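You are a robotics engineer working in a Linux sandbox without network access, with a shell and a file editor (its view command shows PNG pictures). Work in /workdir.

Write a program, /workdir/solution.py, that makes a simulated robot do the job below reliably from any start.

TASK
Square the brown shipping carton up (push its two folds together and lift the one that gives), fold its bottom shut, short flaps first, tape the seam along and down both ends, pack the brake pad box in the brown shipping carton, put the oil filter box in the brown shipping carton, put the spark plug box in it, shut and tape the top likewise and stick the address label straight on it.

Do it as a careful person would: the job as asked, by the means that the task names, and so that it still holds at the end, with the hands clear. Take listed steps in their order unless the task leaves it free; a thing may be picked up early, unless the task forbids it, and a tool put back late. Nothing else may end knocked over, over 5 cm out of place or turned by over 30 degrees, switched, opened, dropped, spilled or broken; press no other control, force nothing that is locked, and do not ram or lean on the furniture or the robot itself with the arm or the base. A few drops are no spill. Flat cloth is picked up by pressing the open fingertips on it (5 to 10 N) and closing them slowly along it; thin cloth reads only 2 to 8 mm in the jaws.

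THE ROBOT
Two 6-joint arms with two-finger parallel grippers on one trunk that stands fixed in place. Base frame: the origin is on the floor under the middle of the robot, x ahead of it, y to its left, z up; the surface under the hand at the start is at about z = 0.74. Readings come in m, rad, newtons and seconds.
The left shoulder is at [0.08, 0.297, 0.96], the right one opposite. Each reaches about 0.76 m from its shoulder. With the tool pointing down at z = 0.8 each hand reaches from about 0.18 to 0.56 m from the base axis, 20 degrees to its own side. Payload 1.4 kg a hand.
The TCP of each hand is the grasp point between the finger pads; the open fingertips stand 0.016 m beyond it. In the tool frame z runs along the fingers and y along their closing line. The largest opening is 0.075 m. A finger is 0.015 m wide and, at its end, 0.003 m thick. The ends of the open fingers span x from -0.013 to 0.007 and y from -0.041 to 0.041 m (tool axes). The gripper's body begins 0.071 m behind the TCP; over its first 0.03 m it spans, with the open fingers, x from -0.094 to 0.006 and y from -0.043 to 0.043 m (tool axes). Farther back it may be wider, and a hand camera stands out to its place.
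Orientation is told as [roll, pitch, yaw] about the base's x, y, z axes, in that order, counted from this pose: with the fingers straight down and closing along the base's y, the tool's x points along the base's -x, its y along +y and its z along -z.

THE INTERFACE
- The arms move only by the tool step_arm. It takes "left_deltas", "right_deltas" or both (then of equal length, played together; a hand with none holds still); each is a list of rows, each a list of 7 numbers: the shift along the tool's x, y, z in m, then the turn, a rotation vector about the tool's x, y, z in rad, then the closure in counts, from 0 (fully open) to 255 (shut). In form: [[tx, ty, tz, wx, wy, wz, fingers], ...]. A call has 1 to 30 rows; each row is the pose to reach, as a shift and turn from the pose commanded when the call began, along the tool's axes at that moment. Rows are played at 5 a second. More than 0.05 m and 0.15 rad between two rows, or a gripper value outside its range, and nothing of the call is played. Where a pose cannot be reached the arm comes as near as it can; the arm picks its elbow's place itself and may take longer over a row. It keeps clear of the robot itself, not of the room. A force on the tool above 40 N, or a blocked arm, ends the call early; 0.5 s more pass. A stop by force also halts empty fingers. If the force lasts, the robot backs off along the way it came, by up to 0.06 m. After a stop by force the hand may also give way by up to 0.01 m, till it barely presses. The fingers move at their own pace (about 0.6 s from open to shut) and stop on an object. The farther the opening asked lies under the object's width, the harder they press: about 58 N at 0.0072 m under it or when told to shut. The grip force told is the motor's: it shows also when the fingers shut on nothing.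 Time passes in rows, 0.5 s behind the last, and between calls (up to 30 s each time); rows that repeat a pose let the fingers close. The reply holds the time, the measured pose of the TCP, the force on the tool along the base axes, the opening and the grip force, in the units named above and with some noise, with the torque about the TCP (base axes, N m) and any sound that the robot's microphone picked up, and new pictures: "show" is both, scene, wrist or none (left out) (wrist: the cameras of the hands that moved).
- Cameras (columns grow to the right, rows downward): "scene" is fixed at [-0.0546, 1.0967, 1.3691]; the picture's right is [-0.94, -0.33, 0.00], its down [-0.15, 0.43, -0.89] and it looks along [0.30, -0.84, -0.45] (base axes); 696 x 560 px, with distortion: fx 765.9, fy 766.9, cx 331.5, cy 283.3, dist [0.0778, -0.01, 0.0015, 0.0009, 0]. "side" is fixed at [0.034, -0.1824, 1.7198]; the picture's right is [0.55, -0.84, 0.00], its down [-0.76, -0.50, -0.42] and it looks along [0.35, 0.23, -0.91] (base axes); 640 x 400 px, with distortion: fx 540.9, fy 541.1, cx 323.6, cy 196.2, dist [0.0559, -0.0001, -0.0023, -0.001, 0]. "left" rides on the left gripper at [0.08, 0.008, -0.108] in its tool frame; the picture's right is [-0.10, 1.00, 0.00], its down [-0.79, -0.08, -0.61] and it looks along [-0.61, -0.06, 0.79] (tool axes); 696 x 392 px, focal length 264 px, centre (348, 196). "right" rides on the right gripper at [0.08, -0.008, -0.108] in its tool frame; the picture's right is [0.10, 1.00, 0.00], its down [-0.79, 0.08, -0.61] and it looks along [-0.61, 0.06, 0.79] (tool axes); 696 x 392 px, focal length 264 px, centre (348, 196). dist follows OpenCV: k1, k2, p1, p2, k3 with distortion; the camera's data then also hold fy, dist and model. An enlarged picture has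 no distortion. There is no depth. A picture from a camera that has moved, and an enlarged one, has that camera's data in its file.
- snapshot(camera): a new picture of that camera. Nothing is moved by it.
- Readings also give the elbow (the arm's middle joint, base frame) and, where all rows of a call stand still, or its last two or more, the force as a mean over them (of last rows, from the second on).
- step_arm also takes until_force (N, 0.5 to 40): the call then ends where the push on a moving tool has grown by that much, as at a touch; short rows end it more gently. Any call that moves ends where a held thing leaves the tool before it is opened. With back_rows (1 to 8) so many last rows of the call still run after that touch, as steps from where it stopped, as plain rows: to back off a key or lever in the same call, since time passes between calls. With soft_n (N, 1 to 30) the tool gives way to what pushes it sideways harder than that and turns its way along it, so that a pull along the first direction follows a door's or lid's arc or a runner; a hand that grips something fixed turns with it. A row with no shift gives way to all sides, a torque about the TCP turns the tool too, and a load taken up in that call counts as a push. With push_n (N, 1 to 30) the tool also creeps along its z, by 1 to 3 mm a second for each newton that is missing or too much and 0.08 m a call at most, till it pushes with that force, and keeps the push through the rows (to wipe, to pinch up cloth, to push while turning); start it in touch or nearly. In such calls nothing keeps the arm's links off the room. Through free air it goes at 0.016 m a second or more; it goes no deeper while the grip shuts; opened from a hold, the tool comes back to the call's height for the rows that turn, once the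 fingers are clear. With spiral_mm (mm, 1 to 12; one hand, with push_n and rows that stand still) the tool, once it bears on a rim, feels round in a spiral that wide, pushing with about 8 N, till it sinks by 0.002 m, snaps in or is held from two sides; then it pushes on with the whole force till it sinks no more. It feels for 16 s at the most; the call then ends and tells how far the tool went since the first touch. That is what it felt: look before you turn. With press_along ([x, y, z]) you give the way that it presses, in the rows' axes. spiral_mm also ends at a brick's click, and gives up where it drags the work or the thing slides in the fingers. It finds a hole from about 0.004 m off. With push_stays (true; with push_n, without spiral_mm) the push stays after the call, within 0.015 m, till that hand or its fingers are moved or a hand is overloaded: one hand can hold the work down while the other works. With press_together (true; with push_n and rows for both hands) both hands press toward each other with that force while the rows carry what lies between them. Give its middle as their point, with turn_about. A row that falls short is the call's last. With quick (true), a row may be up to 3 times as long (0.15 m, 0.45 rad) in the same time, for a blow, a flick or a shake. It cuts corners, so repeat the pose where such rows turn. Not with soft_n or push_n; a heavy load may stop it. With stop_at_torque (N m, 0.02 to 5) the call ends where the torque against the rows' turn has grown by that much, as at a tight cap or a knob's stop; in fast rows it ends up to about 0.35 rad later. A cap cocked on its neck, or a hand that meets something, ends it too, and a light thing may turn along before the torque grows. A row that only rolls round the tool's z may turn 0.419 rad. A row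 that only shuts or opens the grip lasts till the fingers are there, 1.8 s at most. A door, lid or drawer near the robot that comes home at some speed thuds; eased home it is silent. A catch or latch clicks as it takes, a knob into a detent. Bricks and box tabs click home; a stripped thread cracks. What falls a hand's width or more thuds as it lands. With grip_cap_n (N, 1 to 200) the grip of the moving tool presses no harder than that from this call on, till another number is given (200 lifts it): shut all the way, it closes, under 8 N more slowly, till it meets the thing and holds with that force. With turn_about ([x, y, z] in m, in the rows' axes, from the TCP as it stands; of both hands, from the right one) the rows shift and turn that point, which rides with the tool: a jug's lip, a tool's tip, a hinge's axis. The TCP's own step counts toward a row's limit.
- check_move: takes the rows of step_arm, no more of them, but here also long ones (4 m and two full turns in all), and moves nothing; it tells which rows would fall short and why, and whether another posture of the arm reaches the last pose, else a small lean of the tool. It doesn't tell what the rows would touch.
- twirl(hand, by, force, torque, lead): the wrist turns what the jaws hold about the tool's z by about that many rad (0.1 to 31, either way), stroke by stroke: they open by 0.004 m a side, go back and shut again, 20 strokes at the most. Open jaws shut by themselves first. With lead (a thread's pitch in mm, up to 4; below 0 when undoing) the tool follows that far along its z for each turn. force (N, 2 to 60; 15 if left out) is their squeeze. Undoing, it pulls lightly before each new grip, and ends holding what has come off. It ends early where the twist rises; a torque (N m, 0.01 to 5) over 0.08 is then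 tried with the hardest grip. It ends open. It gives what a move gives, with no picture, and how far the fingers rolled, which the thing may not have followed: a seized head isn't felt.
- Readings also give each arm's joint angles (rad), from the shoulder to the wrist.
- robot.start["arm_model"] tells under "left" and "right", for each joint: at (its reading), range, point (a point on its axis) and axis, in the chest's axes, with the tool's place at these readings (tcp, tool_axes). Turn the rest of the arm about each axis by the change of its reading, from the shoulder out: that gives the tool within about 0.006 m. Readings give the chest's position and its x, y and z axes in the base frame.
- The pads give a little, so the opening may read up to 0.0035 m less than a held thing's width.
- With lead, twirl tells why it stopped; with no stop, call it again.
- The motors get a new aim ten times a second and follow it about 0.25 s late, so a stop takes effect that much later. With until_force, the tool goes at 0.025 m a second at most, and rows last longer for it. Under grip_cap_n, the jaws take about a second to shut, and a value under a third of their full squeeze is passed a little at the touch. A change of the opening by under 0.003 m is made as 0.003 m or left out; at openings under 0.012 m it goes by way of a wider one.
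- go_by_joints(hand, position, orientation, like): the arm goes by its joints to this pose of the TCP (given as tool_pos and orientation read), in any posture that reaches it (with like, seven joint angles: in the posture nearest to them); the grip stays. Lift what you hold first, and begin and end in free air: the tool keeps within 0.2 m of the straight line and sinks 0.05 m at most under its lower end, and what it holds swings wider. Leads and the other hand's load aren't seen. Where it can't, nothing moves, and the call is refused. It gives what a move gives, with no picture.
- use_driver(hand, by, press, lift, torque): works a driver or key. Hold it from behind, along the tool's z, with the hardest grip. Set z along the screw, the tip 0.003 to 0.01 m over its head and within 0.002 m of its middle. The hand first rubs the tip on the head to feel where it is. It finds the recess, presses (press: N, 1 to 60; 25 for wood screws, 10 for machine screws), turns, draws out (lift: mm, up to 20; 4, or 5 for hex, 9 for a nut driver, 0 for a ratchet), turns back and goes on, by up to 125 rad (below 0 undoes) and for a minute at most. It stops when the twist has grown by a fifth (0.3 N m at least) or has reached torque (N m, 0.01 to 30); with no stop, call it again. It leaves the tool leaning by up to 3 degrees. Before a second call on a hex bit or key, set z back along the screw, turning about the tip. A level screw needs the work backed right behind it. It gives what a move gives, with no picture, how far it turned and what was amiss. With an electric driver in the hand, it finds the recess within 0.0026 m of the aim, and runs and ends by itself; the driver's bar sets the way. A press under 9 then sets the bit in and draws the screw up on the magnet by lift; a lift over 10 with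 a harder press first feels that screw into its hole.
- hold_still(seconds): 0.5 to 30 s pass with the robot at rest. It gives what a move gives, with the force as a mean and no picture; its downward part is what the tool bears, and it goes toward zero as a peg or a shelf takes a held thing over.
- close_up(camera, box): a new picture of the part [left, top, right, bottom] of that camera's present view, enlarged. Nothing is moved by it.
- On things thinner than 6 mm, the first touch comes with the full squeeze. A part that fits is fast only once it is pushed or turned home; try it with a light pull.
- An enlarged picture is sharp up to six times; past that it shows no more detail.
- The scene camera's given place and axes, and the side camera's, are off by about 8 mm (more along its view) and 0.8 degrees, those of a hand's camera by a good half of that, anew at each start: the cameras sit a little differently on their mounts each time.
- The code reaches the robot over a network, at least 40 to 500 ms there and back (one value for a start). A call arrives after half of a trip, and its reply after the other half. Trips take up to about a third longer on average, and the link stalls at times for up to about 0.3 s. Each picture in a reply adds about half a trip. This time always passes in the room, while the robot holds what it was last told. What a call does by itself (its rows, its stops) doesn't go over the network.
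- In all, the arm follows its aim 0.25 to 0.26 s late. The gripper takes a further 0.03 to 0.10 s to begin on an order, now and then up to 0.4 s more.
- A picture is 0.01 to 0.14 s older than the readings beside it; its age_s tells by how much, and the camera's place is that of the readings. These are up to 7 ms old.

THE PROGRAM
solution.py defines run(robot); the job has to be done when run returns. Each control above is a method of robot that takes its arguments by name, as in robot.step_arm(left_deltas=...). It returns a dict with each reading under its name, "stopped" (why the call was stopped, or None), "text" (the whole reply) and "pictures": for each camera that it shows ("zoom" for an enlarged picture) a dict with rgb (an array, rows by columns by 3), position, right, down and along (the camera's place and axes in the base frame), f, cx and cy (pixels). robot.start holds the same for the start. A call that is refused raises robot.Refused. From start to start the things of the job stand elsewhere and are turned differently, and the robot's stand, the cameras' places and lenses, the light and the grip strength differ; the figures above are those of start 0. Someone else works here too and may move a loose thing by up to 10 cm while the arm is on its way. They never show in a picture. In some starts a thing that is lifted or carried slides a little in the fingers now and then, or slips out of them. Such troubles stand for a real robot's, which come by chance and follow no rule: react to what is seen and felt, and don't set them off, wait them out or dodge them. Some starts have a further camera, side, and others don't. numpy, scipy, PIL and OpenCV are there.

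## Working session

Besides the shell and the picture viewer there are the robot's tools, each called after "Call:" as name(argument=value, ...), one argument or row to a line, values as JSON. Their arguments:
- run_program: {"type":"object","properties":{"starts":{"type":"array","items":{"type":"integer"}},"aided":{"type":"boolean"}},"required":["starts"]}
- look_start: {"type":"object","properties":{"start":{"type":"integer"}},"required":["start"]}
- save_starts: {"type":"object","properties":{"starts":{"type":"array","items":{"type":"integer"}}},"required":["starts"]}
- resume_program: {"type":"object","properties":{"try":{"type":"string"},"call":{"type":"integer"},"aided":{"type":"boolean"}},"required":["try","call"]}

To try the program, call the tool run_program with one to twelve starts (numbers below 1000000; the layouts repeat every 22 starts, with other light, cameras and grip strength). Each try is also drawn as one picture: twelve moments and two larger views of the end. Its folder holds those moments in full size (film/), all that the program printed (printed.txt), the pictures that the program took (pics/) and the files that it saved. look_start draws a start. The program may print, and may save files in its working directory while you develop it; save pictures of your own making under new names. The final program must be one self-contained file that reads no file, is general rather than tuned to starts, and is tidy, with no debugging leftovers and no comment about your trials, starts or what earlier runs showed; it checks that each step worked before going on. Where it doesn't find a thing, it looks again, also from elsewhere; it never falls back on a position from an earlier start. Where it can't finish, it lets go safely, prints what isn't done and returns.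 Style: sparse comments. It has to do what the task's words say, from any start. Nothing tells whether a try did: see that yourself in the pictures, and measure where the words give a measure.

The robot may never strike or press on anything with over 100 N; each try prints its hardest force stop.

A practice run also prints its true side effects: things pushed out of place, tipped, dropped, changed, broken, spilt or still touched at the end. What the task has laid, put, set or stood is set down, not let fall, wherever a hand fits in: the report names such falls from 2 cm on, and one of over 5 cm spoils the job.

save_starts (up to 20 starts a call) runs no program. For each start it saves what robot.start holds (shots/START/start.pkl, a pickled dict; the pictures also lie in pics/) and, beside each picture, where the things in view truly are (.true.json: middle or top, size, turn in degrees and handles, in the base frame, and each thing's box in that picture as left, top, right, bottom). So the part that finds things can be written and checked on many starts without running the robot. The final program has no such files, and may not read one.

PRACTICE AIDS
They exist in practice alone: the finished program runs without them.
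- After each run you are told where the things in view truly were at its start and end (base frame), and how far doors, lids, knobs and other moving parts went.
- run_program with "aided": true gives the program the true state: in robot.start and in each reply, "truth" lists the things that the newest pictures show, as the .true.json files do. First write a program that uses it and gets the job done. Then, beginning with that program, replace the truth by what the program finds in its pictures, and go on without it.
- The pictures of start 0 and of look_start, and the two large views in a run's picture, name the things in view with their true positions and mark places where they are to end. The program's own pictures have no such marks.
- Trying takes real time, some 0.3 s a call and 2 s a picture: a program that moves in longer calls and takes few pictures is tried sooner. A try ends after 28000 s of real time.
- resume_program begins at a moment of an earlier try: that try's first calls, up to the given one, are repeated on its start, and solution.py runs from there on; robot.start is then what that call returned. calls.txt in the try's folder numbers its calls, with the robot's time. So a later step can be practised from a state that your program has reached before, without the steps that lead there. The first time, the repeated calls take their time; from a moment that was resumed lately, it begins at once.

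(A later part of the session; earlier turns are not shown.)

Call:
run_program(
  starts=[0,1,2,3,4,5,6,7,8,9,10],
  aided=true,
)

```text
start 0: the program ran to its end; ended at 20 s after 22 calls; force stops 0; side effects: none; picture: runs/033_start0/film.png
truly, at the start (base frame, m): brown shipping carton middle [0.347, 0.117, 0.742], turned -102.0 degrees; brake pad box middle [0.38, 0.292, 0.754], turned 161.0 degrees; brown shipping carton inside top [0.303, 0.127, 0.818], turned -102.0 degrees; oil filter box middle [0.512, 0.064, 0.761], turned 162.0 degrees; spark plug box middle [0.313, 0.41, 0.752], turned -6.0 degrees; address label middle [0.369, -0.284, 0.815], turned -101.0 degrees; label feeder middle [0.395, -0.289, 0.777], turned -101.0 degrees; brown shipping carton left bottom flap middle [0.27, 0.165, 0.748], turned to 0.0 degrees (shut 90.0, open 0.0); red tape gun middle [0.435, -0.469, 0.769], turned 1.0 degrees; brown shipping carton left wall middle [0.353, 0.147, 0.748], turned to 2.0 degrees (shut 90.0, open 0.0); brown shipping carton front bottom flap middle [0.26, 0.136, 0.742], turned to 0.0 degrees (shut 90.0, open 0.0); brown shipping carton left top flap middle [0.436, 0.129, 0.748], turned to 0.0 degrees (shut 90.0, open 0.0); brown shipping carton front top flap middle [0.434, 0.099, 0.742], turned to 0.0 degrees (shut 90.0, open 0.0); brown shipping carton back bottom flap middle [0.228, -0.01, 0.751], turned to 0.0 degrees (shut 90.0, open 0.0); brown shipping carton back wall middle [0.315, -0.029, 0.751], turned to 178.0 degrees (shut 90.0, open 0.0); brown shipping carton right top flap middle [0.392, -0.077, 0.744], turned to -0.0 degrees (shut 90.0, open 0.0)
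truly, at the end (base frame, m): brown shipping carton middle [0.347, 0.117, 0.742], turned -102.0 degrees; brake pad box middle [0.38, 0.292, 0.754], turned 161.0 degrees; brown shipping carton inside top [0.303, 0.127, 0.818], turned -102.0 degrees; oil filter box middle [0.512, 0.064, 0.761], turned 162.0 degrees; spark plug box middle [0.313, 0.41, 0.752], turned -6.0 degrees; address label middle [0.369, -0.284, 0.815], turned -101.0 degrees; label feeder middle [0.395, -0.289, 0.777], turned -101.0 degrees; brown shipping carton left wall middle [0.353, 0.147, 0.748], turned to 2.0 degrees (shut 90.0, open 0.0); red tape gun middle [0.435, -0.469, 0.769], turned 1.0 degrees; brown shipping carton left bottom flap middle [0.27, 0.165, 0.748], turned to 0.0 degrees (shut 90.0, open 0.0); brown shipping carton left top flap middle [0.436, 0.129, 0.748], turned to 0.0 degrees (shut 90.0, open 0.0); brown shipping carton front bottom flap middle [0.26, 0.136, 0.742], turned to 0.0 degrees (shut 90.0, open 0.0); brown shipping carton front top flap middle [0.434, 0.099, 0.742], turned to 0.0 degrees (shut 90.0, open 0.0); brown shipping carton right top flap middle [0.392, -0.077, 0.744], turned to -0.0 degrees (shut 90.0, open 0.0); brown shipping carton back wall middle [0.315, -0.029, 0.751], turned to 178.0 degrees (shut 90.0, open 0.0); brown shipping carton right wall middle [0.309, -0.059, 0.744], turned to 2.0 degrees (shut 90.0, open 0.0)
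truly, parts that move: brown shipping carton left bottom flap turns from 90 (shut) to 0 (open) degrees: 0 at the start, 0 to 0 on the way, 0 at the end; brown shipping carton left wall turns from 90 (shut) to 0 (open) degrees: 2 at the start, 2 to 2 on the way, 2 at the end; brown shipping carton front bottom flap turns from 90 (shut) to 0 (open) degrees: 0 at the start, 0 to 0 on the way, 0 at the end; brown shipping carton left top flap turns from 90 (shut) to 0 (open) degrees: 0 at the start, 0 to 0 on the way, 0 at the end; brown shipping carton front top flap turns from 90 (shut) to 0 (open) degrees: 0 at the start, 0 to 0 on the way, 0 at the end; brown shipping carton back bottom flap turns from 90 (shut) to 0 (open) degrees: 0 at the start, 0 to 0 on the way, 0 at the end; brown shipping carton back wall turns from 90 (shut) to 0 (open) degrees: 178 at the start, 178 to 178 on the way, 178 at the end; brown shipping carton right top flap turns from 90 (shut) to 0 (open) degrees: -0 at the start, -0 to -0 on the way, -0 at the end

start 1: the program ran to its end; ended at 22 s after 22 calls; force stops 0; side effects: none; picture: runs/033_start1/film.png
truly, at the start (base frame, m): brown shipping carton middle [0.407, -0.108, 0.742], turned -88.0 degrees; brake pad box middle [0.44, 0.07, 0.754], turned -83.0 degrees; brown shipping carton inside top [0.362, -0.11, 0.818], turned -88.0 degrees; oil filter box middle [0.578, -0.116, 0.761], turned -14.0 degrees; spark plug box middle [0.307, 0.151, 0.752], turned -37.0 degrees; address label middle [0.513, -0.46, 0.815], turned -88.0 degrees; brown shipping carton back bottom flap middle [0.323, -0.261, 0.751], turned to 0.0 degrees (shut 90.0, open 0.0); brown shipping carton right bottom flap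 middle [0.328, -0.291, 0.744], turned to -0.0 degrees (shut 90.0, open 0.0); brown shipping carton back wall middle [0.412, -0.258, 0.751], turned to 178.0 degrees (shut 90.0, open 0.0); brown shipping carton left bottom flap middle [0.321, -0.081, 0.748], turned to 0.0 degrees (shut 90.0, open 0.0); brown shipping carton right wall middle [0.413, -0.289, 0.744], turned to 2.0 degrees (shut 90.0, open 0.0); brown shipping carton front bottom flap middle [0.318, -0.111, 0.742], turned to 0.0 degrees (shut 90.0, open 0.0); brown shipping carton left wall middle [0.406, -0.078, 0.748], turned to 2.0 degrees (shut 90.0, open 0.0); brown shipping carton back top flap middle [0.501, -0.255, 0.751], turned to 0.0 degrees (shut 90.0, open 0.0); brown shipping carton right top flap middle [0.498, -0.286, 0.744], turned to -0.0 degrees (shut 90.0, open 0.0); brown shipping carton left top flap middle [0.491, -0.076, 0.748], turned to 0.0 degrees (shut 90.0, open 0.0)
truly, at the end (base frame, m): brown shipping carton middle [0.407, -0.108, 0.742], turned -88.0 degrees; brake pad box middle [0.44, 0.07, 0.754], turned -83.0 degrees; brown shipping carton inside top [0.362, -0.11, 0.818], turned -88.0 degrees; oil filter box middle [0.578, -0.116, 0.761], turned -14.0 degrees; spark plug box middle [0.307, 0.151, 0.752], turned -37.0 degrees; address label middle [0.513, -0.46, 0.815], turned -88.0 degrees; brown shipping carton right bottom flap middle [0.328, -0.291, 0.744], turned to -0.0 degrees (shut 90.0, open 0.0); brown shipping carton right wall middle [0.413, -0.289, 0.744], turned to 2.0 degrees (shut 90.0, open 0.0); brown shipping carton back bottom flap middle [0.323, -0.261, 0.751], turned to 0.0 degrees (shut 90.0, open 0.0); brown shipping carton back wall middle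 [0.412, -0.258, 0.751], turned to 178.0 degrees (shut 90.0, open 0.0); brown shipping carton right top flap middle [0.498, -0.286, 0.744], turned to -0.0 degrees (shut 90.0, open 0.0); brown shipping carton back top flap middle [0.501, -0.255, 0.751], turned to 0.0 degrees (shut 90.0, open 0.0); label feeder middle [0.539, -0.459, 0.777], turned -88.0 degrees; brown shipping carton front bottom flap middle [0.318, -0.111, 0.742], turned to 0.0 degrees (shut 90.0, open 0.0); red tape gun middle [0.456, -0.587, 0.769], turned 2.0 degrees; brown shipping carton left bottom flap middle [0.321, -0.081, 0.748], turned to 0.0 degrees (shut 90.0, open 0.0)
truly, parts that move: brown shipping carton back bottom flap turns from 90 (shut) to 0 (open) degrees: 0 at the start, 0 to 0 on the way, 0 at the end; brown shipping carton right bottom flap turns from 90 (shut) to 0 (open) degrees: -0 at the start, -0 to -0 on the way, -0 at the end; brown shipping carton back wall turns from 90 (shut) to 0 (open) degrees: 178 at the start, 178 to 178 on the way, 178 at the end; brown shipping carton left bottom flap turns from 90 (shut) to 0 (open) degrees: 0 at the start, 0 to 0 on the way, 0 at the end; brown shipping carton right wall turns from 90 (shut) to 0 (open) degrees: 2 at the start, 2 to 2 on the way, 2 at the end; brown shipping carton front bottom flap turns from 90 (shut) to 0 (open) degrees: 0 at the start, 0 to 0 on the way, 0 at the end; brown shipping carton left wall turns from 90 (shut) to 0 (open) degrees: 2 at the start, 2 to 2 on the way, 2 at the end; brown shipping carton back top flap turns from 90 (shut) to 0 (open) degrees: 0 at the start, 0 to 0 on the way, 0 at the end

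start 2: the program ran to its end; ended at 21 s after 22 calls; force stops 0; side effects: none; picture: runs/033_start2/film.png
truly, at the start (base frame, m): brown shipping carton middle [0.502, 0.044, 0.742], turned -92.0 degrees; brake pad box middle [0.478, 0.267, 0.754], turned 5.0 degrees; brown shipping carton inside top [0.457, 0.046, 0.818], turned -92.0 degrees; oil filter box middle [0.681, 0.178, 0.761], turned -159.0 degrees; spark plug box middle [0.401, 0.404, 0.752], turned -125.0 degrees; address label middle [0.585, -0.314, 0.815], turned -92.0 degrees; brown shipping carton left bottom flap middle [0.418, 0.077, 0.748], turned to 0.0 degrees (shut 90.0, open 0.0); brown shipping carton front bottom flap middle [0.413, 0.047, 0.742], turned to 0.0 degrees (shut 90.0, open 0.0); brown shipping carton back bottom flap middle [0.408, -0.103, 0.751], turned to 0.0 degrees (shut 90.0, open 0.0); brown shipping carton left wall middle [0.503, 0.074, 0.748], turned to 2.0 degrees (shut 90.0, open 0.0); brown shipping carton right bottom flap middle [0.411, -0.133, 0.744], turned to -0.0 degrees (shut 90.0, open 0.0); brown shipping carton back wall middle [0.497, -0.106, 0.751], turned to 178.0 degrees (shut 90.0, open 0.0); brown shipping carton left top flap middle [0.587, 0.071, 0.748], turned to 0.0 degrees (shut 90.0, open 0.0); brown shipping carton front top flap middle [0.59, 0.041, 0.742], turned to 0.0 degrees (shut 90.0, open 0.0); brown shipping carton back top flap middle [0.585, -0.109, 0.751], turned to 0.0 degrees (shut 90.0, open 0.0)
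truly, at the end (base frame, m): brown shipping carton middle [0.502, 0.044, 0.742], turned -92.0 degrees; brake pad box middle [0.478, 0.267, 0.754], turned 5.0 degrees; brown shipping carton inside top [0.457, 0.046, 0.818], turned -92.0 degrees; oil filter box middle [0.681, 0.178, 0.761], turned -159.0 degrees; spark plug box middle [0.401, 0.404, 0.752], turned -125.0 degrees; address label middle [0.585, -0.314, 0.815], turned -92.0 degrees; red tape gun middle [0.519, -0.436, 0.769], turned -2.0 degrees; brown shipping carton left bottom flap middle [0.418, 0.077, 0.748], turned to 0.0 degrees (shut 90.0, open 0.0); brown shipping carton right bottom flap middle [0.411, -0.133, 0.744], turned to -0.0 degrees (shut 90.0, open 0.0); brown shipping carton front bottom flap middle [0.413, 0.047, 0.742], turned to 0.0 degrees (shut 90.0, open 0.0); brown shipping carton left wall middle [0.503, 0.074, 0.748], turned to 2.0 degrees (shut 90.0, open 0.0); label feeder middle [0.611, -0.315, 0.777], turned -92.0 degrees; brown shipping carton back bottom flap middle [0.408, -0.103, 0.751], turned to 0.0 degrees (shut 90.0, open 0.0); brown shipping carton right wall middle [0.496, -0.136, 0.744], turned to 2.0 degrees (shut 90.0, open 0.0); brown shipping carton back wall middle [0.497, -0.106, 0.751], turned to 178.0 degrees (shut 90.0, open 0.0); brown shipping carton left top flap middle [0.587, 0.071, 0.748], turned to 0.0 degrees (shut 90.0, open 0.0)
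truly, parts that move: brown shipping carton left bottom flap turns from 90 (shut) to 0 (open) degrees: 0 at the start, 0 to 0 on the way, 0 at the end; brown shipping carton front bottom flap turns from 90 (shut) to 0 (open) degrees: 0 at the start, 0 to 0 on the way, 0 at the end; brown shipping carton back bottom flap turns from 90 (shut) to 0 (open) degrees: 0 at the start, 0 to 0 on the way, 0 at the end; brown shipping carton left wall turns from 90 (shut) to 0 (open) degrees: 2 at the start, 2 to 2 on the way, 2 at the end; brown shipping carton right bottom flap turns from 90 (shut) to 0 (open) degrees: -0 at the start, -0 to -0 on the way, -0 at the end; brown shipping carton back wall turns from 90 (shut) to 0 (open) degrees: 178 at the start, 178 to 178 on the way, 178 at the end; brown shipping carton left top flap turns from 90 (shut) to 0 (open) degrees: 0 at the start, 0 to 0 on the way, 0 at the end; brown shipping carton front top flap turns from 90 (shut) to 0 (open) degrees: 0 at the start, 0 to 0 on the way, 0 at the end

start 3: the program ran to its end; ended at 20 s after 22 calls; force stops 0; side effects: none; picture: runs/033_start3/film.png
truly, at the start (base frame, m): brown shipping carton middle [0.423, -0.062, 0.742], turned -97.0 degrees; brake pad box middle [0.496, 0.211, 0.754], turned 80.0 degrees; brown shipping carton inside top [0.379, -0.057, 0.818], turned -97.0 degrees; oil filter box middle [0.519, 0.075, 0.761], turned 72.0 degrees; spark plug box middle [0.404, 0.26, 0.752], turned -132.0 degrees; address label middle [0.475, -0.426, 0.815], turned -97.0 degrees; brown shipping carton back bottom flap middle [0.317, -0.2, 0.751], turned to 0.0 degrees (shut 90.0, open 0.0); brown shipping carton back wall middle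 [0.405, -0.211, 0.751], turned to 178.0 degrees (shut 90.0, open 0.0); brown shipping carton front bottom flap middle [0.335, -0.051, 0.742], turned to 0.0 degrees (shut 90.0, open 0.0); brown shipping carton back top flap middle [0.493, -0.222, 0.751], turned to 0.0 degrees (shut 90.0, open 0.0); brown shipping carton left bottom flap middle [0.343, -0.022, 0.748], turned to 0.0 degrees (shut 90.0, open 0.0); brown shipping carton left wall middle [0.427, -0.032, 0.748], turned to 2.0 degrees (shut 90.0, open 0.0); brown shipping carton front top flap middle [0.511, -0.073, 0.742], turned to 0.0 degrees (shut 90.0, open 0.0); brown shipping carton left top flap middle [0.511, -0.043, 0.748], turned to 0.0 degrees (shut 90.0, open 0.0); label feeder middle [0.5, -0.429, 0.777], turned -97.0 degrees; leaflet middle [0.753, -0.198, 0.873], turned -97.0 degrees
truly, at the end (base frame, m): brown shipping carton middle [0.423, -0.062, 0.742], turned -97.0 degrees; brake pad box middle [0.496, 0.211, 0.754], turned 80.0 degrees; brown shipping carton inside top [0.379, -0.057, 0.818], turned -97.0 degrees; oil filter box middle [0.519, 0.075, 0.761], turned 72.0 degrees; spark plug box middle [0.404, 0.26, 0.752], turned -132.0 degrees; address label middle [0.475, -0.426, 0.815], turned -97.0 degrees; brown shipping carton right wall middle [0.401, -0.241, 0.744], turned to 2.0 degrees (shut 90.0, open 0.0); brown shipping carton right bottom flap middle [0.317, -0.231, 0.744], turned to -0.0 degrees (shut 90.0, open 0.0); brown shipping carton back wall middle [0.405, -0.211, 0.751], turned to 178.0 degrees (shut 90.0, open 0.0); label feeder middle [0.5, -0.429, 0.777], turned -97.0 degrees; brown shipping carton back bottom flap middle [0.317, -0.2, 0.751], turned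 to 0.0 degrees (shut 90.0, open 0.0); brown shipping carton right top flap middle [0.486, -0.251, 0.744], turned to -0.0 degrees (shut 90.0, open 0.0); brown shipping carton back top flap middle [0.493, -0.222, 0.751], turned to 0.0 degrees (shut 90.0, open 0.0); red tape gun middle [0.398, -0.542, 0.769], turned -7.0 degrees; brown shipping carton left bottom flap middle [0.343, -0.022, 0.748], turned to 0.0 degrees (shut 90.0, open 0.0); brown shipping carton front bottom flap middle [0.335, -0.051, 0.742], turned to 0.0 degrees (shut 90.0, open 0.0)
truly, parts that move: brown shipping carton back bottom flap turns from 90 (shut) to 0 (open) degrees: 0 at the start, 0 to 0 on the way, 0 at the end; brown shipping carton back wall turns from 90 (shut) to 0 (open) degrees: 178 at the start, 178 to 178 on the way, 178 at the end; brown shipping carton front bottom flap turns from 90 (shut) to 0 (open) degrees: 0 at the start, 0 to 0 on the way, 0 at the end; brown shipping carton back top flap turns from 90 (shut) to 0 (open) degrees: 0 at the start, 0 to 0 on the way, 0 at the end; brown shipping carton left bottom flap turns from 90 (shut) to 0 (open) degrees: 0 at the start, 0 to 0 on the way, 0 at the end; brown shipping carton left wall turns from 90 (shut) to 0 (open) degrees: 2 at the start, 2 to 2 on the way, 2 at the end; brown shipping carton front top flap turns from 90 (shut) to 0 (open) degrees: 0 at the start, 0 to 0 on the way, 0 at the end; brown shipping carton left top flap turns from 90 (shut) to 0 (open) degrees: 0 at the start, 0 to 0 on the way, 0 at the end

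start 4: the program ran to its end; ended at 22 s after 22 calls; force stops 0; side effects: none; picture: runs/033_start4/film.png
truly, at the start (base frame, m): brown shipping carton middle [0.481, 0.116, 0.742], turned -101.0 degrees; brake pad box middle [0.375, 0.45, 0.754], turned 37.0 degrees; brown shipping carton inside top [0.437, 0.125, 0.818], turned -101.0 degrees; oil filter box middle [0.456, 0.333, 0.761], turned -177.0 degrees; spark plug box middle [0.308, 0.228, 0.752], turned -133.0 degrees; address label middle [0.419, -0.251, 0.815], turned -82.0 degrees; brown shipping carton back bottom flap middle [0.365, -0.014, 0.751], turned to 0.0 degrees (shut 90.0, open 0.0); brown shipping carton right bottom flap middle [0.363, -0.045, 0.744], turned to -0.0 degrees (shut 90.0, open 0.0); brown shipping carton back wall middle [0.453, -0.031, 0.751], turned to 178.0 degrees (shut 90.0, open 0.0); brown shipping carton front bottom flap middle [0.393, 0.133, 0.742], turned to 0.0 degrees (shut 90.0, open 0.0); brown shipping carton left bottom flap middle [0.403, 0.162, 0.748], turned to 0.0 degrees (shut 90.0, open 0.0); brown shipping carton left wall middle [0.486, 0.146, 0.748], turned to 2.0 degrees (shut 90.0, open 0.0); brown shipping carton back top flap middle [0.54, -0.048, 0.751], turned to 0.0 degrees (shut 90.0, open 0.0); label feeder middle [0.445, -0.248, 0.777], turned -82.0 degrees; brown shipping carton front top flap middle [0.568, 0.1, 0.742], turned to 0.0 degrees (shut 90.0, open 0.0); brown shipping carton left top flap middle [0.57, 0.13, 0.748], turned to 0.0 degrees (shut 90.0, open 0.0)
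truly, at the end (base frame, m): brown shipping carton middle [0.481, 0.116, 0.742], turned -101.0 degrees; brake pad box middle [0.375, 0.45, 0.754], turned 37.0 degrees; brown shipping carton inside top [0.437, 0.125, 0.818], turned -101.0 degrees; oil filter box middle [0.456, 0.333, 0.761], turned -177.0 degrees; spark plug box middle [0.308, 0.228, 0.752], turned -133.0 degrees; address label middle [0.419, -0.251, 0.815], turned -82.0 degrees; label feeder middle [0.445, -0.248, 0.777], turned -82.0 degrees; brown shipping carton left bottom flap middle [0.403, 0.162, 0.748], turned to 0.0 degrees (shut 90.0, open 0.0); brown shipping carton front bottom flap middle [0.393, 0.133, 0.742], turned to 0.0 degrees (shut 90.0, open 0.0); brown shipping carton left wall middle [0.486, 0.146, 0.748], turned to 2.0 degrees (shut 90.0, open 0.0); red tape gun middle [0.538, -0.488, 0.769], turned 14.0 degrees; brown shipping carton left top flap middle [0.57, 0.13, 0.748], turned to 0.0 degrees (shut 90.0, open 0.0); brown shipping carton front top flap middle [0.568, 0.1, 0.742], turned to 0.0 degrees (shut 90.0, open 0.0); brown shipping carton back bottom flap middle [0.365, -0.014, 0.751], turned to 0.0 degrees (shut 90.0, open 0.0); brown shipping carton right wall middle [0.447, -0.061, 0.744], turned to 2.0 degrees (shut 90.0, open 0.0); brown shipping carton right bottom flap middle [0.363, -0.045, 0.744], turned to -0.0 degrees (shut 90.0, open 0.0)
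truly, parts that move: brown shipping carton back bottom flap turns from 90 (shut) to 0 (open) degrees: 0 at the start, 0 to 0 on the way, 0 at the end; brown shipping carton right bottom flap turns from 90 (shut) to 0 (open) degrees: -0 at the start, -0 to -0 on the way, -0 at the end; brown shipping carton back wall turns from 90 (shut) to 0 (open) degrees: 178 at the start, 178 to 178 on the way, 178 at the end; brown shipping carton front bottom flap turns from 90 (shut) to 0 (open) degrees: 0 at the start, 0 to 0 on the way, 0 at the end; brown shipping carton left bottom flap turns from 90 (shut) to 0 (open) degrees: 0 at the start, 0 to 0 on the way, 0 at the end; brown shipping carton left wall turns from 90 (shut) to 0 (open) degrees: 2 at the start, 2 to 2 on the way, 2 at the end; brown shipping carton back top flap turns from 90 (shut) to 0 (open) degrees: 0 at the start, 0 to 0 on the way, 0 at the end; brown shipping carton front top flap turns from 90 (shut) to 0 (open) degrees: 0 at the start, 0 to 0 on the way, 0 at the end

start 5: the program ran to its end; ended at 23 s after 22 calls; force stops 0; side effects: none; picture: runs/033_start5/film.png
truly, at the start (base frame, m): brown shipping carton middle [0.378, 0.035, 0.742], turned -83.0 degrees; brake pad box middle [0.407, 0.219, 0.754], turned 141.0 degrees; brown shipping carton inside top [0.334, 0.029, 0.818], turned -83.0 degrees; oil filter box middle [0.606, 0.286, 0.761], turned 99.0 degrees; spark plug box middle [0.267, 0.338, 0.752], turned 69.0 degrees; address label middle [0.509, -0.316, 0.815], turned -98.0 degrees; brown shipping carton back bottom flap middle [0.309, -0.125, 0.751], turned to 0.0 degrees (shut 90.0, open 0.0); brown shipping carton front bottom flap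 middle [0.29, 0.023, 0.742], turned to 0.0 degrees (shut 90.0, open 0.0); brown shipping carton left bottom flap middle [0.29, 0.054, 0.748], turned to 0.0 degrees (shut 90.0, open 0.0); brown shipping carton left wall middle [0.374, 0.065, 0.748], turned to 2.0 degrees (shut 90.0, open 0.0); brown shipping carton back wall middle [0.397, -0.114, 0.751], turned to 178.0 degrees (shut 90.0, open 0.0); brown shipping carton left top flap middle [0.458, 0.076, 0.748], turned to 0.0 degrees (shut 90.0, open 0.0); brown shipping carton front top flap middle [0.466, 0.046, 0.742], turned to 0.0 degrees (shut 90.0, open 0.0); brown shipping carton back top flap middle [0.485, -0.102, 0.751], turned to 0.0 degrees (shut 90.0, open 0.0); leaflet middle [0.653, -0.007, 0.873], turned -87.0 degrees; label feeder middle [0.534, -0.319, 0.777], turned -98.0 degrees
truly, at the end (base frame, m): brown shipping carton middle [0.378, 0.035, 0.742], turned -83.0 degrees; brake pad box middle [0.407, 0.219, 0.754], turned 141.0 degrees; brown shipping carton inside top [0.334, 0.029, 0.818], turned -83.0 degrees; oil filter box middle [0.606, 0.286, 0.761], turned 99.0 degrees; spark plug box middle [0.267, 0.338, 0.752], turned 69.0 degrees; address label middle [0.509, -0.316, 0.815], turned -98.0 degrees; red tape gun middle [0.417, -0.488, 0.769], turned -4.0 degrees; label feeder middle [0.534, -0.319, 0.777], turned -98.0 degrees; brown shipping carton right bottom flap middle [0.317, -0.155, 0.744], turned to -0.0 degrees (shut 90.0, open 0.0); brown shipping carton left wall middle [0.374, 0.065, 0.748], turned to 2.0 degrees (shut 90.0, open 0.0); brown shipping carton right wall middle [0.401, -0.144, 0.744], turned to 2.0 degrees (shut 90.0, open 0.0); brown shipping carton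 left top flap middle [0.458, 0.076, 0.748], turned to 0.0 degrees (shut 90.0, open 0.0); brown shipping carton back bottom flap middle [0.309, -0.125, 0.751], turned to 0.0 degrees (shut 90.0, open 0.0); brown shipping carton left bottom flap middle [0.29, 0.054, 0.748], turned to 0.0 degrees (shut 90.0, open 0.0); brown shipping carton back wall middle [0.397, -0.114, 0.751], turned to 178.0 degrees (shut 90.0, open 0.0); brown shipping carton right top flap middle [0.485, -0.133, 0.744], turned to -0.0 degrees (shut 90.0, open 0.0)
truly, parts that move: brown shipping carton back bottom flap turns from 90 (shut) to 0 (open) degrees: 0 at the start, 0 to 0 on the way, 0 at the end; brown shipping carton front bottom flap turns from 90 (shut) to 0 (open) degrees: 0 at the start, 0 to 0 on the way, 0 at the end; brown shipping carton left bottom flap turns from 90 (shut) to 0 (open) degrees: 0 at the start, 0 to 0 on the way, 0 at the end; brown shipping carton left wall turns from 90 (shut) to 0 (open) degrees: 2 at the start, 2 to 2 on the way, 2 at the end; brown shipping carton back wall turns from 90 (shut) to 0 (open) degrees: 178 at the start, 178 to 178 on the way, 178 at the end; brown shipping carton left top flap turns from 90 (shut) to 0 (open) degrees: 0 at the start, 0 to 0 on the way, 0 at the end; brown shipping carton front top flap turns from 90 (shut) to 0 (open) degrees: 0 at the start, 0 to 0 on the way, 0 at the end; brown shipping carton back top flap turns from 90 (shut) to 0 (open) degrees: 0 at the start, 0 to 0 on the way, 0 at the end

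start 6: the program ran to its end; ended at 21 s after 22 calls; force stops 0; side effects: none; picture: runs/033_start6/film.png
truly, at the start (base frame, m): brown shipping carton middle [0.489, -0.065, 0.742], turned -60.0 degrees; brake pad box middle [0.539, 0.133, 0.754], turned -6.0 degrees; brown shipping carton inside top [0.451, -0.088, 0.818], turned -60.0 degrees; oil filter box middle [0.556, 0.274, 0.761], turned 97.0 degrees; spark plug box middle [0.425, 0.194, 0.752], turned 113.0 degrees; address label middle [0.695, -0.322, 0.815], turned -84.0 degrees; brown shipping carton front bottom flap middle [0.413, -0.11, 0.742], turned to 0.0 degrees (shut 90.0, open 0.0); brown shipping carton left bottom flap middle [0.401, -0.082, 0.748], turned to 0.0 degrees (shut 90.0, open 0.0); brown shipping carton back bottom flap middle [0.489, -0.239, 0.751], turned to 0.0 degrees (shut 90.0, open 0.0); brown shipping carton left wall middle [0.474, -0.039, 0.748], turned to 2.0 degrees (shut 90.0, open 0.0); brown shipping carton right bottom flap middle [0.507, -0.263, 0.744], turned to -0.0 degrees (shut 90.0, open 0.0); brown shipping carton back wall middle [0.565, -0.194, 0.751], turned to 178.0 degrees (shut 90.0, open 0.0); brown shipping carton left top flap middle [0.547, 0.004, 0.748], turned to 0.0 degrees (shut 90.0, open 0.0); brown shipping carton front top flap middle [0.566, -0.02, 0.742], turned to 0.0 degrees (shut 90.0, open 0.0); brown shipping carton back top flap middle [0.642, -0.149, 0.751], turned to 0.0 degrees (shut 90.0, open 0.0); label feeder middle [0.721, -0.319, 0.777], turned -84.0 degrees
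truly, at the end (base frame, m): brown shipping carton middle [0.489, -0.065, 0.742], turned -60.0 degrees; brake pad box middle [0.539, 0.133, 0.754], turned -6.0 degrees; brown shipping carton inside top [0.451, -0.088, 0.818], turned -60.0 degrees; oil filter box middle [0.556, 0.274, 0.761], turned 97.0 degrees; spark plug box middle [0.425, 0.194, 0.752], turned 113.0 degrees; address label middle [0.695, -0.322, 0.815], turned -84.0 degrees; brown shipping carton back bottom flap middle [0.489, -0.239, 0.751], turned to 0.0 degrees (shut 90.0, open 0.0); brown shipping carton right bottom flap middle [0.507, -0.263, 0.744], turned to -0.0 degrees (shut 90.0, open 0.0); brown shipping carton front bottom flap middle [0.413, -0.11, 0.742], turned to 0.0 degrees (shut 90.0, open 0.0); brown shipping carton back wall middle [0.565, -0.194, 0.751], turned to 178.0 degrees (shut 90.0, open 0.0); brown shipping carton left bottom flap middle [0.401, -0.082, 0.748], turned to 0.0 degrees (shut 90.0, open 0.0); red tape gun middle [0.601, -0.505, 0.769], turned -1.0 degrees; brown shipping carton left top flap middle [0.547, 0.004, 0.748], turned to 0.0 degrees (shut 90.0, open 0.0); brown shipping carton left wall middle [0.474, -0.039, 0.748], turned to 2.0 degrees (shut 90.0, open 0.0); brown shipping carton back top flap middle [0.642, -0.149, 0.751], turned to 0.0 degrees (shut 90.0, open 0.0); label feeder middle [0.721, -0.319, 0.777], turned -84.0 degrees
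truly, parts that move: brown shipping carton front bottom flap turns from 90 (shut) to 0 (open) degrees: 0 at the start, 0 to 0 on the way, 0 at the end; brown shipping carton left bottom flap turns from 90 (shut) to 0 (open) degrees: 0 at the start, 0 to 0 on the way, 0 at the end; brown shipping carton back bottom flap turns from 90 (shut) to 0 (open) degrees: 0 at the start, 0 to 0 on the way, 0 at the end; brown shipping carton left wall turns from 90 (shut) to 0 (open) degrees: 2 at the start, 2 to 2 on the way, 2 at the end; brown shipping carton right bottom flap turns from 90 (shut) to 0 (open) degrees: -0 at the start, -0 to -0 on the way, -0 at the end; brown shipping carton back wall turns from 90 (shut) to 0 (open) degrees: 178 at the start, 178 to 178 on the way, 178 at the end; brown shipping carton left top flap turns from 90 (shut) to 0 (open) degrees: 0 at the start, 0 to 0 on the way, 0 at the end; brown shipping carton front top flap turns from 90 (shut) to 0 (open) degrees: 0 at the start, 0 to 0 on the way, 0 at the end

start 7: the program ran to its end; ended at 28 s after 22 calls; force stops 0; side effects: none; picture: runs/033_start7/film.png
truly, at the start (base frame, m): brown shipping carton middle [0.399, 0.037, 0.742], turned -96.0 degrees; brake pad box middle [0.581, 0.139, 0.754], turned 126.0 degrees; brown shipping carton inside top [0.355, 0.041, 0.818], turned -96.0 degrees; oil filter box middle [0.457, 0.212, 0.761], turned 88.0 degrees; spark plug box middle [0.576, 0.301, 0.752], turned -115.0 degrees; address label middle [0.486, -0.368, 0.815], turned -84.0 degrees; brown shipping carton back bottom flap middle [0.295, -0.103, 0.751], turned to 0.0 degrees (shut 90.0, open 0.0); brown shipping carton back wall middle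 [0.384, -0.112, 0.751], turned to 178.0 degrees (shut 90.0, open 0.0); brown shipping carton back top flap middle [0.472, -0.122, 0.751], turned to 0.0 degrees (shut 90.0, open 0.0); brown shipping carton front bottom flap middle [0.311, 0.046, 0.742], turned to 0.0 degrees (shut 90.0, open 0.0); brown shipping carton left bottom flap middle [0.318, 0.076, 0.748], turned to 0.0 degrees (shut 90.0, open 0.0); brown shipping carton left wall middle [0.402, 0.067, 0.748], turned to 2.0 degrees (shut 90.0, open 0.0); brown shipping carton front top flap middle [0.488, 0.028, 0.742], turned to 0.0 degrees (shut 90.0, open 0.0); brown shipping carton left top flap middle [0.487, 0.058, 0.748], turned to 0.0 degrees (shut 90.0, open 0.0); label feeder middle [0.512, -0.366, 0.777], turned -84.0 degrees
truly, at the end (base frame, m): brown shipping carton middle [0.399, 0.037, 0.742], turned -96.0 degrees; brake pad box middle [0.581, 0.139, 0.754], turned 126.0 degrees; brown shipping carton inside top [0.355, 0.041, 0.818], turned -96.0 degrees; oil filter box middle [0.457, 0.212, 0.761], turned 88.0 degrees; spark plug box middle [0.576, 0.301, 0.752], turned -115.0 degrees; address label middle [0.486, -0.368, 0.815], turned -84.0 degrees; label feeder middle [0.512, -0.366, 0.777], turned -84.0 degrees; brown shipping carton left bottom flap middle [0.318, 0.076, 0.748], turned to 0.0 degrees (shut 90.0, open 0.0); brown shipping carton right wall middle [0.38, -0.142, 0.744], turned to 2.0 degrees (shut 90.0, open 0.0); brown shipping carton left wall middle [0.402, 0.067, 0.748], turned to 2.0 degrees (shut 90.0, open 0.0); brown shipping carton right bottom flap middle [0.296, -0.133, 0.744], turned to -0.0 degrees (shut 90.0, open 0.0); brown shipping carton right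 top flap middle [0.465, -0.151, 0.744], turned to -0.0 degrees (shut 90.0, open 0.0); red tape gun middle [0.456, -0.555, 0.769], turned -23.0 degrees; brown shipping carton back wall middle [0.384, -0.112, 0.751], turned to 178.0 degrees (shut 90.0, open 0.0); brown shipping carton front bottom flap middle [0.311, 0.046, 0.742], turned to 0.0 degrees (shut 90.0, open 0.0); brown shipping carton back bottom flap middle [0.295, -0.103, 0.751], turned to 0.0 degrees (shut 90.0, open 0.0)
truly, parts that move: brown shipping carton back bottom flap turns from 90 (shut) to 0 (open) degrees: 0 at the start, 0 to 0 on the way, 0 at the end; brown shipping carton back wall turns from 90 (shut) to 0 (open) degrees: 178 at the start, 178 to 178 on the way, 178 at the end; brown shipping carton back top flap turns from 90 (shut) to 0 (open) degrees: 0 at the start, 0 to 0 on the way, 0 at the end; brown shipping carton front bottom flap turns from 90 (shut) to 0 (open) degrees: 0 at the start, 0 to 0 on the way, 0 at the end; brown shipping carton left bottom flap turns from 90 (shut) to 0 (open) degrees: 0 at the start, 0 to 0 on the way, 0 at the end; brown shipping carton left wall turns from 90 (shut) to 0 (open) degrees: 2 at the start, 2 to 2 on the way, 2 at the end; brown shipping carton front top flap turns from 90 (shut) to 0 (open) degrees: 0 at the start, 0 to 0 on the way, 0 at the end; brown shipping carton left top flap turns from 90 (shut) to 0 (open) degrees: 0 at the start, 0 to 0 on the way, 0 at the end

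start 8: the program ran to its end; ended at 20 s after 22 calls; force stops 0; side effects: none; picture: runs/033_start8/film.png
truly, at the start (base frame, m): brown shipping carton middle [0.312, 0.014, 0.742], turned -76.0 degrees; brake pad box middle [0.491, 0.175, 0.754], turned 17.0 degrees; brown shipping carton inside top [0.269, 0.003, 0.818], turned -76.0 degrees; oil filter box middle [0.344, 0.378, 0.761], turned 48.0 degrees; spark plug box middle [0.307, 0.24, 0.752], turned -163.0 degrees; address label middle [0.457, -0.355, 0.815], turned -79.0 degrees; brown shipping carton front bottom flap middle [0.226, -0.008, 0.742], turned to 0.0 degrees (shut 90.0, open 0.0); brown shipping carton left bottom flap middle [0.222, 0.022, 0.748], turned to 0.0 degrees (shut 90.0, open 0.0); brown shipping carton left wall middle [0.304, 0.043, 0.748], turned to 2.0 degrees (shut 90.0, open 0.0); brown shipping carton back bottom flap middle [0.263, -0.153, 0.751], turned to 0.0 degrees (shut 90.0, open 0.0); brown shipping carton back wall middle [0.349, -0.131, 0.751], turned to 178.0 degrees (shut 90.0, open 0.0); brown shipping carton left top flap middle [0.387, 0.064, 0.748], turned to 0.0 degrees (shut 90.0, open 0.0); brown shipping carton front top flap middle [0.398, 0.036, 0.742], turned to 0.0 degrees (shut 90.0, open 0.0); brown shipping carton back top flap middle [0.435, -0.109, 0.751], turned to 0.0 degrees (shut 90.0, open 0.0); brown shipping carton right top flap middle [0.439, -0.139, 0.744], turned to -0.0 degrees (shut 90.0, open 0.0); label feeder middle [0.482, -0.35, 0.777], turned -79.0 degrees
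truly, at the end (base frame, m): brown shipping carton middle [0.312, 0.014, 0.742], turned -76.0 degrees; brake pad box middle [0.491, 0.175, 0.754], turned 17.0 degrees; brown shipping carton inside top [0.269, 0.003, 0.818], turned -76.0 degrees; oil filter box middle [0.344, 0.378, 0.761], turned 48.0 degrees; spark plug box middle [0.307, 0.24, 0.752], turned -163.0 degrees; address label middle [0.457, -0.355, 0.815], turned -79.0 degrees; label feeder middle [0.482, -0.35, 0.777], turned -79.0 degrees; brown shipping carton right bottom flap middle [0.274, -0.182, 0.744], turned to -0.0 degrees (shut 90.0, open 0.0); brown shipping carton right wall middle [0.356, -0.161, 0.744], turned to 2.0 degrees (shut 90.0, open 0.0); brown shipping carton left top flap middle [0.387, 0.064, 0.748], turned to 0.0 degrees (shut 90.0, open 0.0); brown shipping carton back bottom flap middle [0.263, -0.153, 0.751], turned to 0.0 degrees (shut 90.0, open 0.0); brown shipping carton back wall middle [0.349, -0.131, 0.751], turned to 178.0 degrees (shut 90.0, open 0.0); brown shipping carton right top flap middle [0.439, -0.139, 0.744], turned to -0.0 degrees (shut 90.0, open 0.0); brown shipping carton left wall middle [0.304, 0.043, 0.748], turned to 2.0 degrees (shut 90.0, open 0.0); brown shipping carton front top flap middle [0.398, 0.036, 0.742], turned to 0.0 degrees (shut 90.0, open 0.0); red tape gun middle [0.527, -0.526, 0.769], turned 14.0 degrees
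truly, parts that move: brown shipping carton front bottom flap turns from 90 (shut) to 0 (open) degrees: 0 at the start, 0 to 0 on the way, 0 at the end; brown shipping carton left bottom flap turns from 90 (shut) to 0 (open) degrees: 0 at the start, 0 to 0 on the way, 0 at the end; brown shipping carton left wall turns from 90 (shut) to 0 (open) degrees: 2 at the start, 2 to 2 on the way, 2 at the end; brown shipping carton back bottom flap turns from 90 (shut) to 0 (open) degrees: 0 at the start, 0 to 0 on the way, 0 at the end; brown shipping carton back wall turns from 90 (shut) to 0 (open) degrees: 178 at the start, 178 to 178 on the way, 178 at the end; brown shipping carton left top flap turns from 90 (shut) to 0 (open) degrees: 0 at the start, 0 to 0 on the way, 0 at the end; brown shipping carton front top flap turns from 90 (shut) to 0 (open) degrees: 0 at the start, 0 to 0 on the way, 0 at the end; brown shipping carton back top flap turns from 90 (shut) to 0 (open) degrees: 0 at the start, 0 to 0 on the way, 0 at the end

start 9: the program ran to its end; ended at 22 s after 22 calls; force stops 0; side effects: none; picture: runs/033_start9/film.png
truly, at the start (base frame, m): brown shipping carton middle [0.376, -0.032, 0.742], turned -92.0 degrees; brake pad box middle [0.375, 0.159, 0.754], turned 140.0 degrees; brown shipping carton inside top [0.332, -0.031, 0.818], turned -92.0 degrees; oil filter box middle [0.536, 0.102, 0.761], turned 113.0 degrees; spark plug box middle [0.498, 0.316, 0.752], turned 149.0 degrees; address label middle [0.501, -0.386, 0.815], turned -91.0 degrees; brown shipping carton left wall middle [0.377, -0.002, 0.748], turned to 2.0 degrees (shut 90.0, open 0.0); brown shipping carton left bottom flap middle [0.293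, 0.001, 0.748], turned to 0.0 degrees (shut 90.0, open 0.0); brown shipping carton left top flap middle [0.462, -0.005, 0.748], turned to 0.0 degrees (shut 90.0, open 0.0); brown shipping carton front bottom flap middle [0.288, -0.029, 0.742], turned to 0.0 degrees (shut 90.0, open 0.0); red tape gun middle [0.447, -0.532, 0.769], turned 1.0 degrees; brown shipping carton front top flap middle [0.465, -0.035, 0.742], turned to 0.0 degrees (shut 90.0, open 0.0); label feeder middle [0.527, -0.387, 0.777], turned -91.0 degrees; brown shipping carton right bottom flap middle [0.285, -0.209, 0.744], turned to -0.0 degrees (shut 90.0, open 0.0); brown shipping carton right wall middle [0.37, -0.212, 0.744], turned to 2.0 degrees (shut 90.0, open 0.0); brown shipping carton back bottom flap middle [0.282, -0.179, 0.751], turned to 0.0 degrees (shut 90.0, open 0.0)
truly, at the end (base frame, m): brown shipping carton middle [0.376, -0.032, 0.742], turned -92.0 degrees; brake pad box middle [0.375, 0.159, 0.754], turned 140.0 degrees; brown shipping carton inside top [0.332, -0.031, 0.818], turned -92.0 degrees; oil filter box middle [0.536, 0.102, 0.761], turned 113.0 degrees; spark plug box middle [0.498, 0.316, 0.752], turned 149.0 degrees; address label middle [0.501, -0.386, 0.815], turned -91.0 degrees; brown shipping carton right wall middle [0.37, -0.212, 0.744], turned to 2.0 degrees (shut 90.0, open 0.0); label feeder middle [0.527, -0.387, 0.777], turned -91.0 degrees; brown shipping carton right bottom flap middle [0.285, -0.209, 0.744], turned to -0.0 degrees (shut 90.0, open 0.0); brown shipping carton back wall middle [0.371, -0.182, 0.751], turned to 178.0 degrees (shut 90.0, open 0.0); brown shipping carton right top flap middle [0.455, -0.215, 0.744], turned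 to -0.0 degrees (shut 90.0, open 0.0); brown shipping carton back bottom flap middle [0.282, -0.179, 0.751], turned to 0.0 degrees (shut 90.0, open 0.0); brown shipping carton back top flap middle [0.46, -0.185, 0.751], turned to 0.0 degrees (shut 90.0, open 0.0); red tape gun middle [0.447, -0.532, 0.769], turned 1.0 degrees; brown shipping carton left wall middle [0.377, -0.002, 0.748], turned to 2.0 degrees (shut 90.0, open 0.0); brown shipping carton left bottom flap middle [0.293, 0.001, 0.748], turned to 0.0 degrees (shut 90.0, open 0.0)
truly, parts that move: brown shipping carton left wall turns from 90 (shut) to 0 (open) degrees: 2 at the start, 2 to 2 on the way, 2 at the end; brown shipping carton left bottom flap turns from 90 (shut) to 0 (open) degrees: 0 at the start, 0 to 0 on the way, 0 at the end; brown shipping carton left top flap turns from 90 (shut) to 0 (open) degrees: 0 at the start, 0 to 0 on the way, 0 at the end; brown shipping carton front bottom flap turns from 90 (shut) to 0 (open) degrees: 0 at the start, 0 to 0 on the way, 0 at the end; brown shipping carton front top flap turns from 90 (shut) to 0 (open) degrees: 0 at the start, 0 to 0 on the way, 0 at the end; brown shipping carton right bottom flap turns from 90 (shut) to 0 (open) degrees: -0 at the start, -0 to -0 on the way, -0 at the end; brown shipping carton right wall turns from 90 (shut) to 0 (open) degrees: 2 at the start, 2 to 2 on the way, 2 at the end; brown shipping carton back bottom flap turns from 90 (shut) to 0 (open) degrees: 0 at the start, 0 to 0 on the way, 0 at the end

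start 10: the program ran to its end; ended at 20 s after 22 calls; force stops 0; side effects: none; picture: runs/033_start10/film.png
truly, at the start (base frame, m): brake pad box middle [0.477, 0.188, 0.754], turned 87.0 degrees; brown shipping carton inside top [0.434, -0.054, 0.818], turned -106.0 degrees; oil filter box middle [0.3, 0.135, 0.761], turned 54.0 degrees; spark plug box middle [0.392, 0.135, 0.752], turned 65.0 degrees; address label middle [0.47, -0.42, 0.815], turned -108.0 degrees; brown shipping carton back bottom flap middle [0.351, -0.186, 0.751], turned to 0.0 degrees (shut 90.0, open 0.0); brown shipping carton right bottom flap middle [0.346, -0.216, 0.744], turned to -0.0 degrees (shut 90.0, open 0.0); brown shipping carton back wall middle [0.436, -0.21, 0.751], turned to 178.0 degrees (shut 90.0, open 0.0); brown shipping carton right wall middle [0.428, -0.24, 0.744], turned to 2.0 degrees (shut 90.0, open 0.0); brown shipping carton front bottom flap middle [0.392, -0.042, 0.742], turned to 0.0 degrees (shut 90.0, open 0.0); brown shipping carton left bottom flap middle [0.404, -0.014, 0.748], turned to 0.0 degrees (shut 90.0, open 0.0); brown shipping carton back top flap middle [0.522, -0.235, 0.751], turned to 0.0 degrees (shut 90.0, open 0.0); brown shipping carton right top flap middle [0.51, -0.263, 0.744], turned to -0.0 degrees (shut 90.0, open 0.0); brown shipping carton left wall middle [0.485, -0.037, 0.748], turned to 2.0 degrees (shut 90.0, open 0.0); brown shipping carton front top flap middle [0.563, -0.09, 0.742], turned to 0.0 degrees (shut 90.0, open 0.0); brown shipping carton left top flap middle [0.567, -0.06, 0.748], turned to 0.0 degrees (shut 90.0, open 0.0)
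truly, at the end (base frame, m): brake pad box middle [0.477, 0.188, 0.754], turned 87.0 degrees; brown shipping carton inside top [0.434, -0.054, 0.818], turned -106.0 degrees; oil filter box middle [0.3, 0.135, 0.761], turned 54.0 degrees; spark plug box middle [0.392, 0.135, 0.752], turned 65.0 degrees; address label middle [0.47, -0.42, 0.815], turned -108.0 degrees; label feeder middle [0.494, -0.428, 0.777], turned -108.0 degrees; brown shipping carton right wall middle [0.428, -0.24, 0.744], turned to 2.0 degrees (shut 90.0, open 0.0); brown shipping carton right bottom flap middle [0.346, -0.216, 0.744], turned to -0.0 degrees (shut 90.0, open 0.0); brown shipping carton back wall middle [0.436, -0.21, 0.751], turned to 178.0 degrees (shut 90.0, open 0.0); brown shipping carton back bottom flap middle [0.351, -0.186, 0.751], turned to 0.0 degrees (shut 90.0, open 0.0); brown shipping carton right top flap middle [0.51, -0.263, 0.744], turned to -0.0 degrees (shut 90.0, open 0.0); brown shipping carton back top flap middle [0.522, -0.235, 0.751], turned to 0.0 degrees (shut 90.0, open 0.0); brown shipping carton left bottom flap middle [0.404, -0.014, 0.748], turned to 0.0 degrees (shut 90.0, open 0.0); red tape gun middle [0.477, -0.623, 0.769], turned -10.0 degrees; brown shipping carton front bottom flap middle [0.392, -0.042, 0.742], turned to 0.0 degrees (shut 90.0, open 0.0); brown shipping carton front top flap middle [0.563, -0.09, 0.742], turned to 0.0 degrees (shut 90.0, open 0.0)
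truly, parts that move: brown shipping carton back bottom flap turns from 90 (shut) to 0 (open) degrees: 0 at the start, 0 to 0 on the way, 0 at the end; brown shipping carton right bottom flap turns from 90 (shut) to 0 (open) degrees: -0 at the start, -0 to -0 on the way, -0 at the end; brown shipping carton back wall turns from 90 (shut) to 0 (open) degrees: 178 at the start, 178 to 178 on the way, 178 at the end; brown shipping carton right wall turns from 90 (shut) to 0 (open) degrees: 2 at the start, 2 to 2 on the way, 2 at the end; brown shipping carton front bottom flap turns from 90 (shut) to 0 (open) degrees: 0 at the start, 0 to 0 on the way, 0 at the end; brown shipping carton left bottom flap turns from 90 (shut) to 0 (open) degrees: 0 at the start, 0 to 0 on the way, 0 at the end; brown shipping carton back top flap turns from 90 (shut) to 0 (open) degrees: 0 at the start, 0 to 0 on the way, 0 at the end; brown shipping carton right top flap turns from 90 (shut) to 0 (open) degrees: -0 at the start, -0 to -0 on the way, -0 at the end
```

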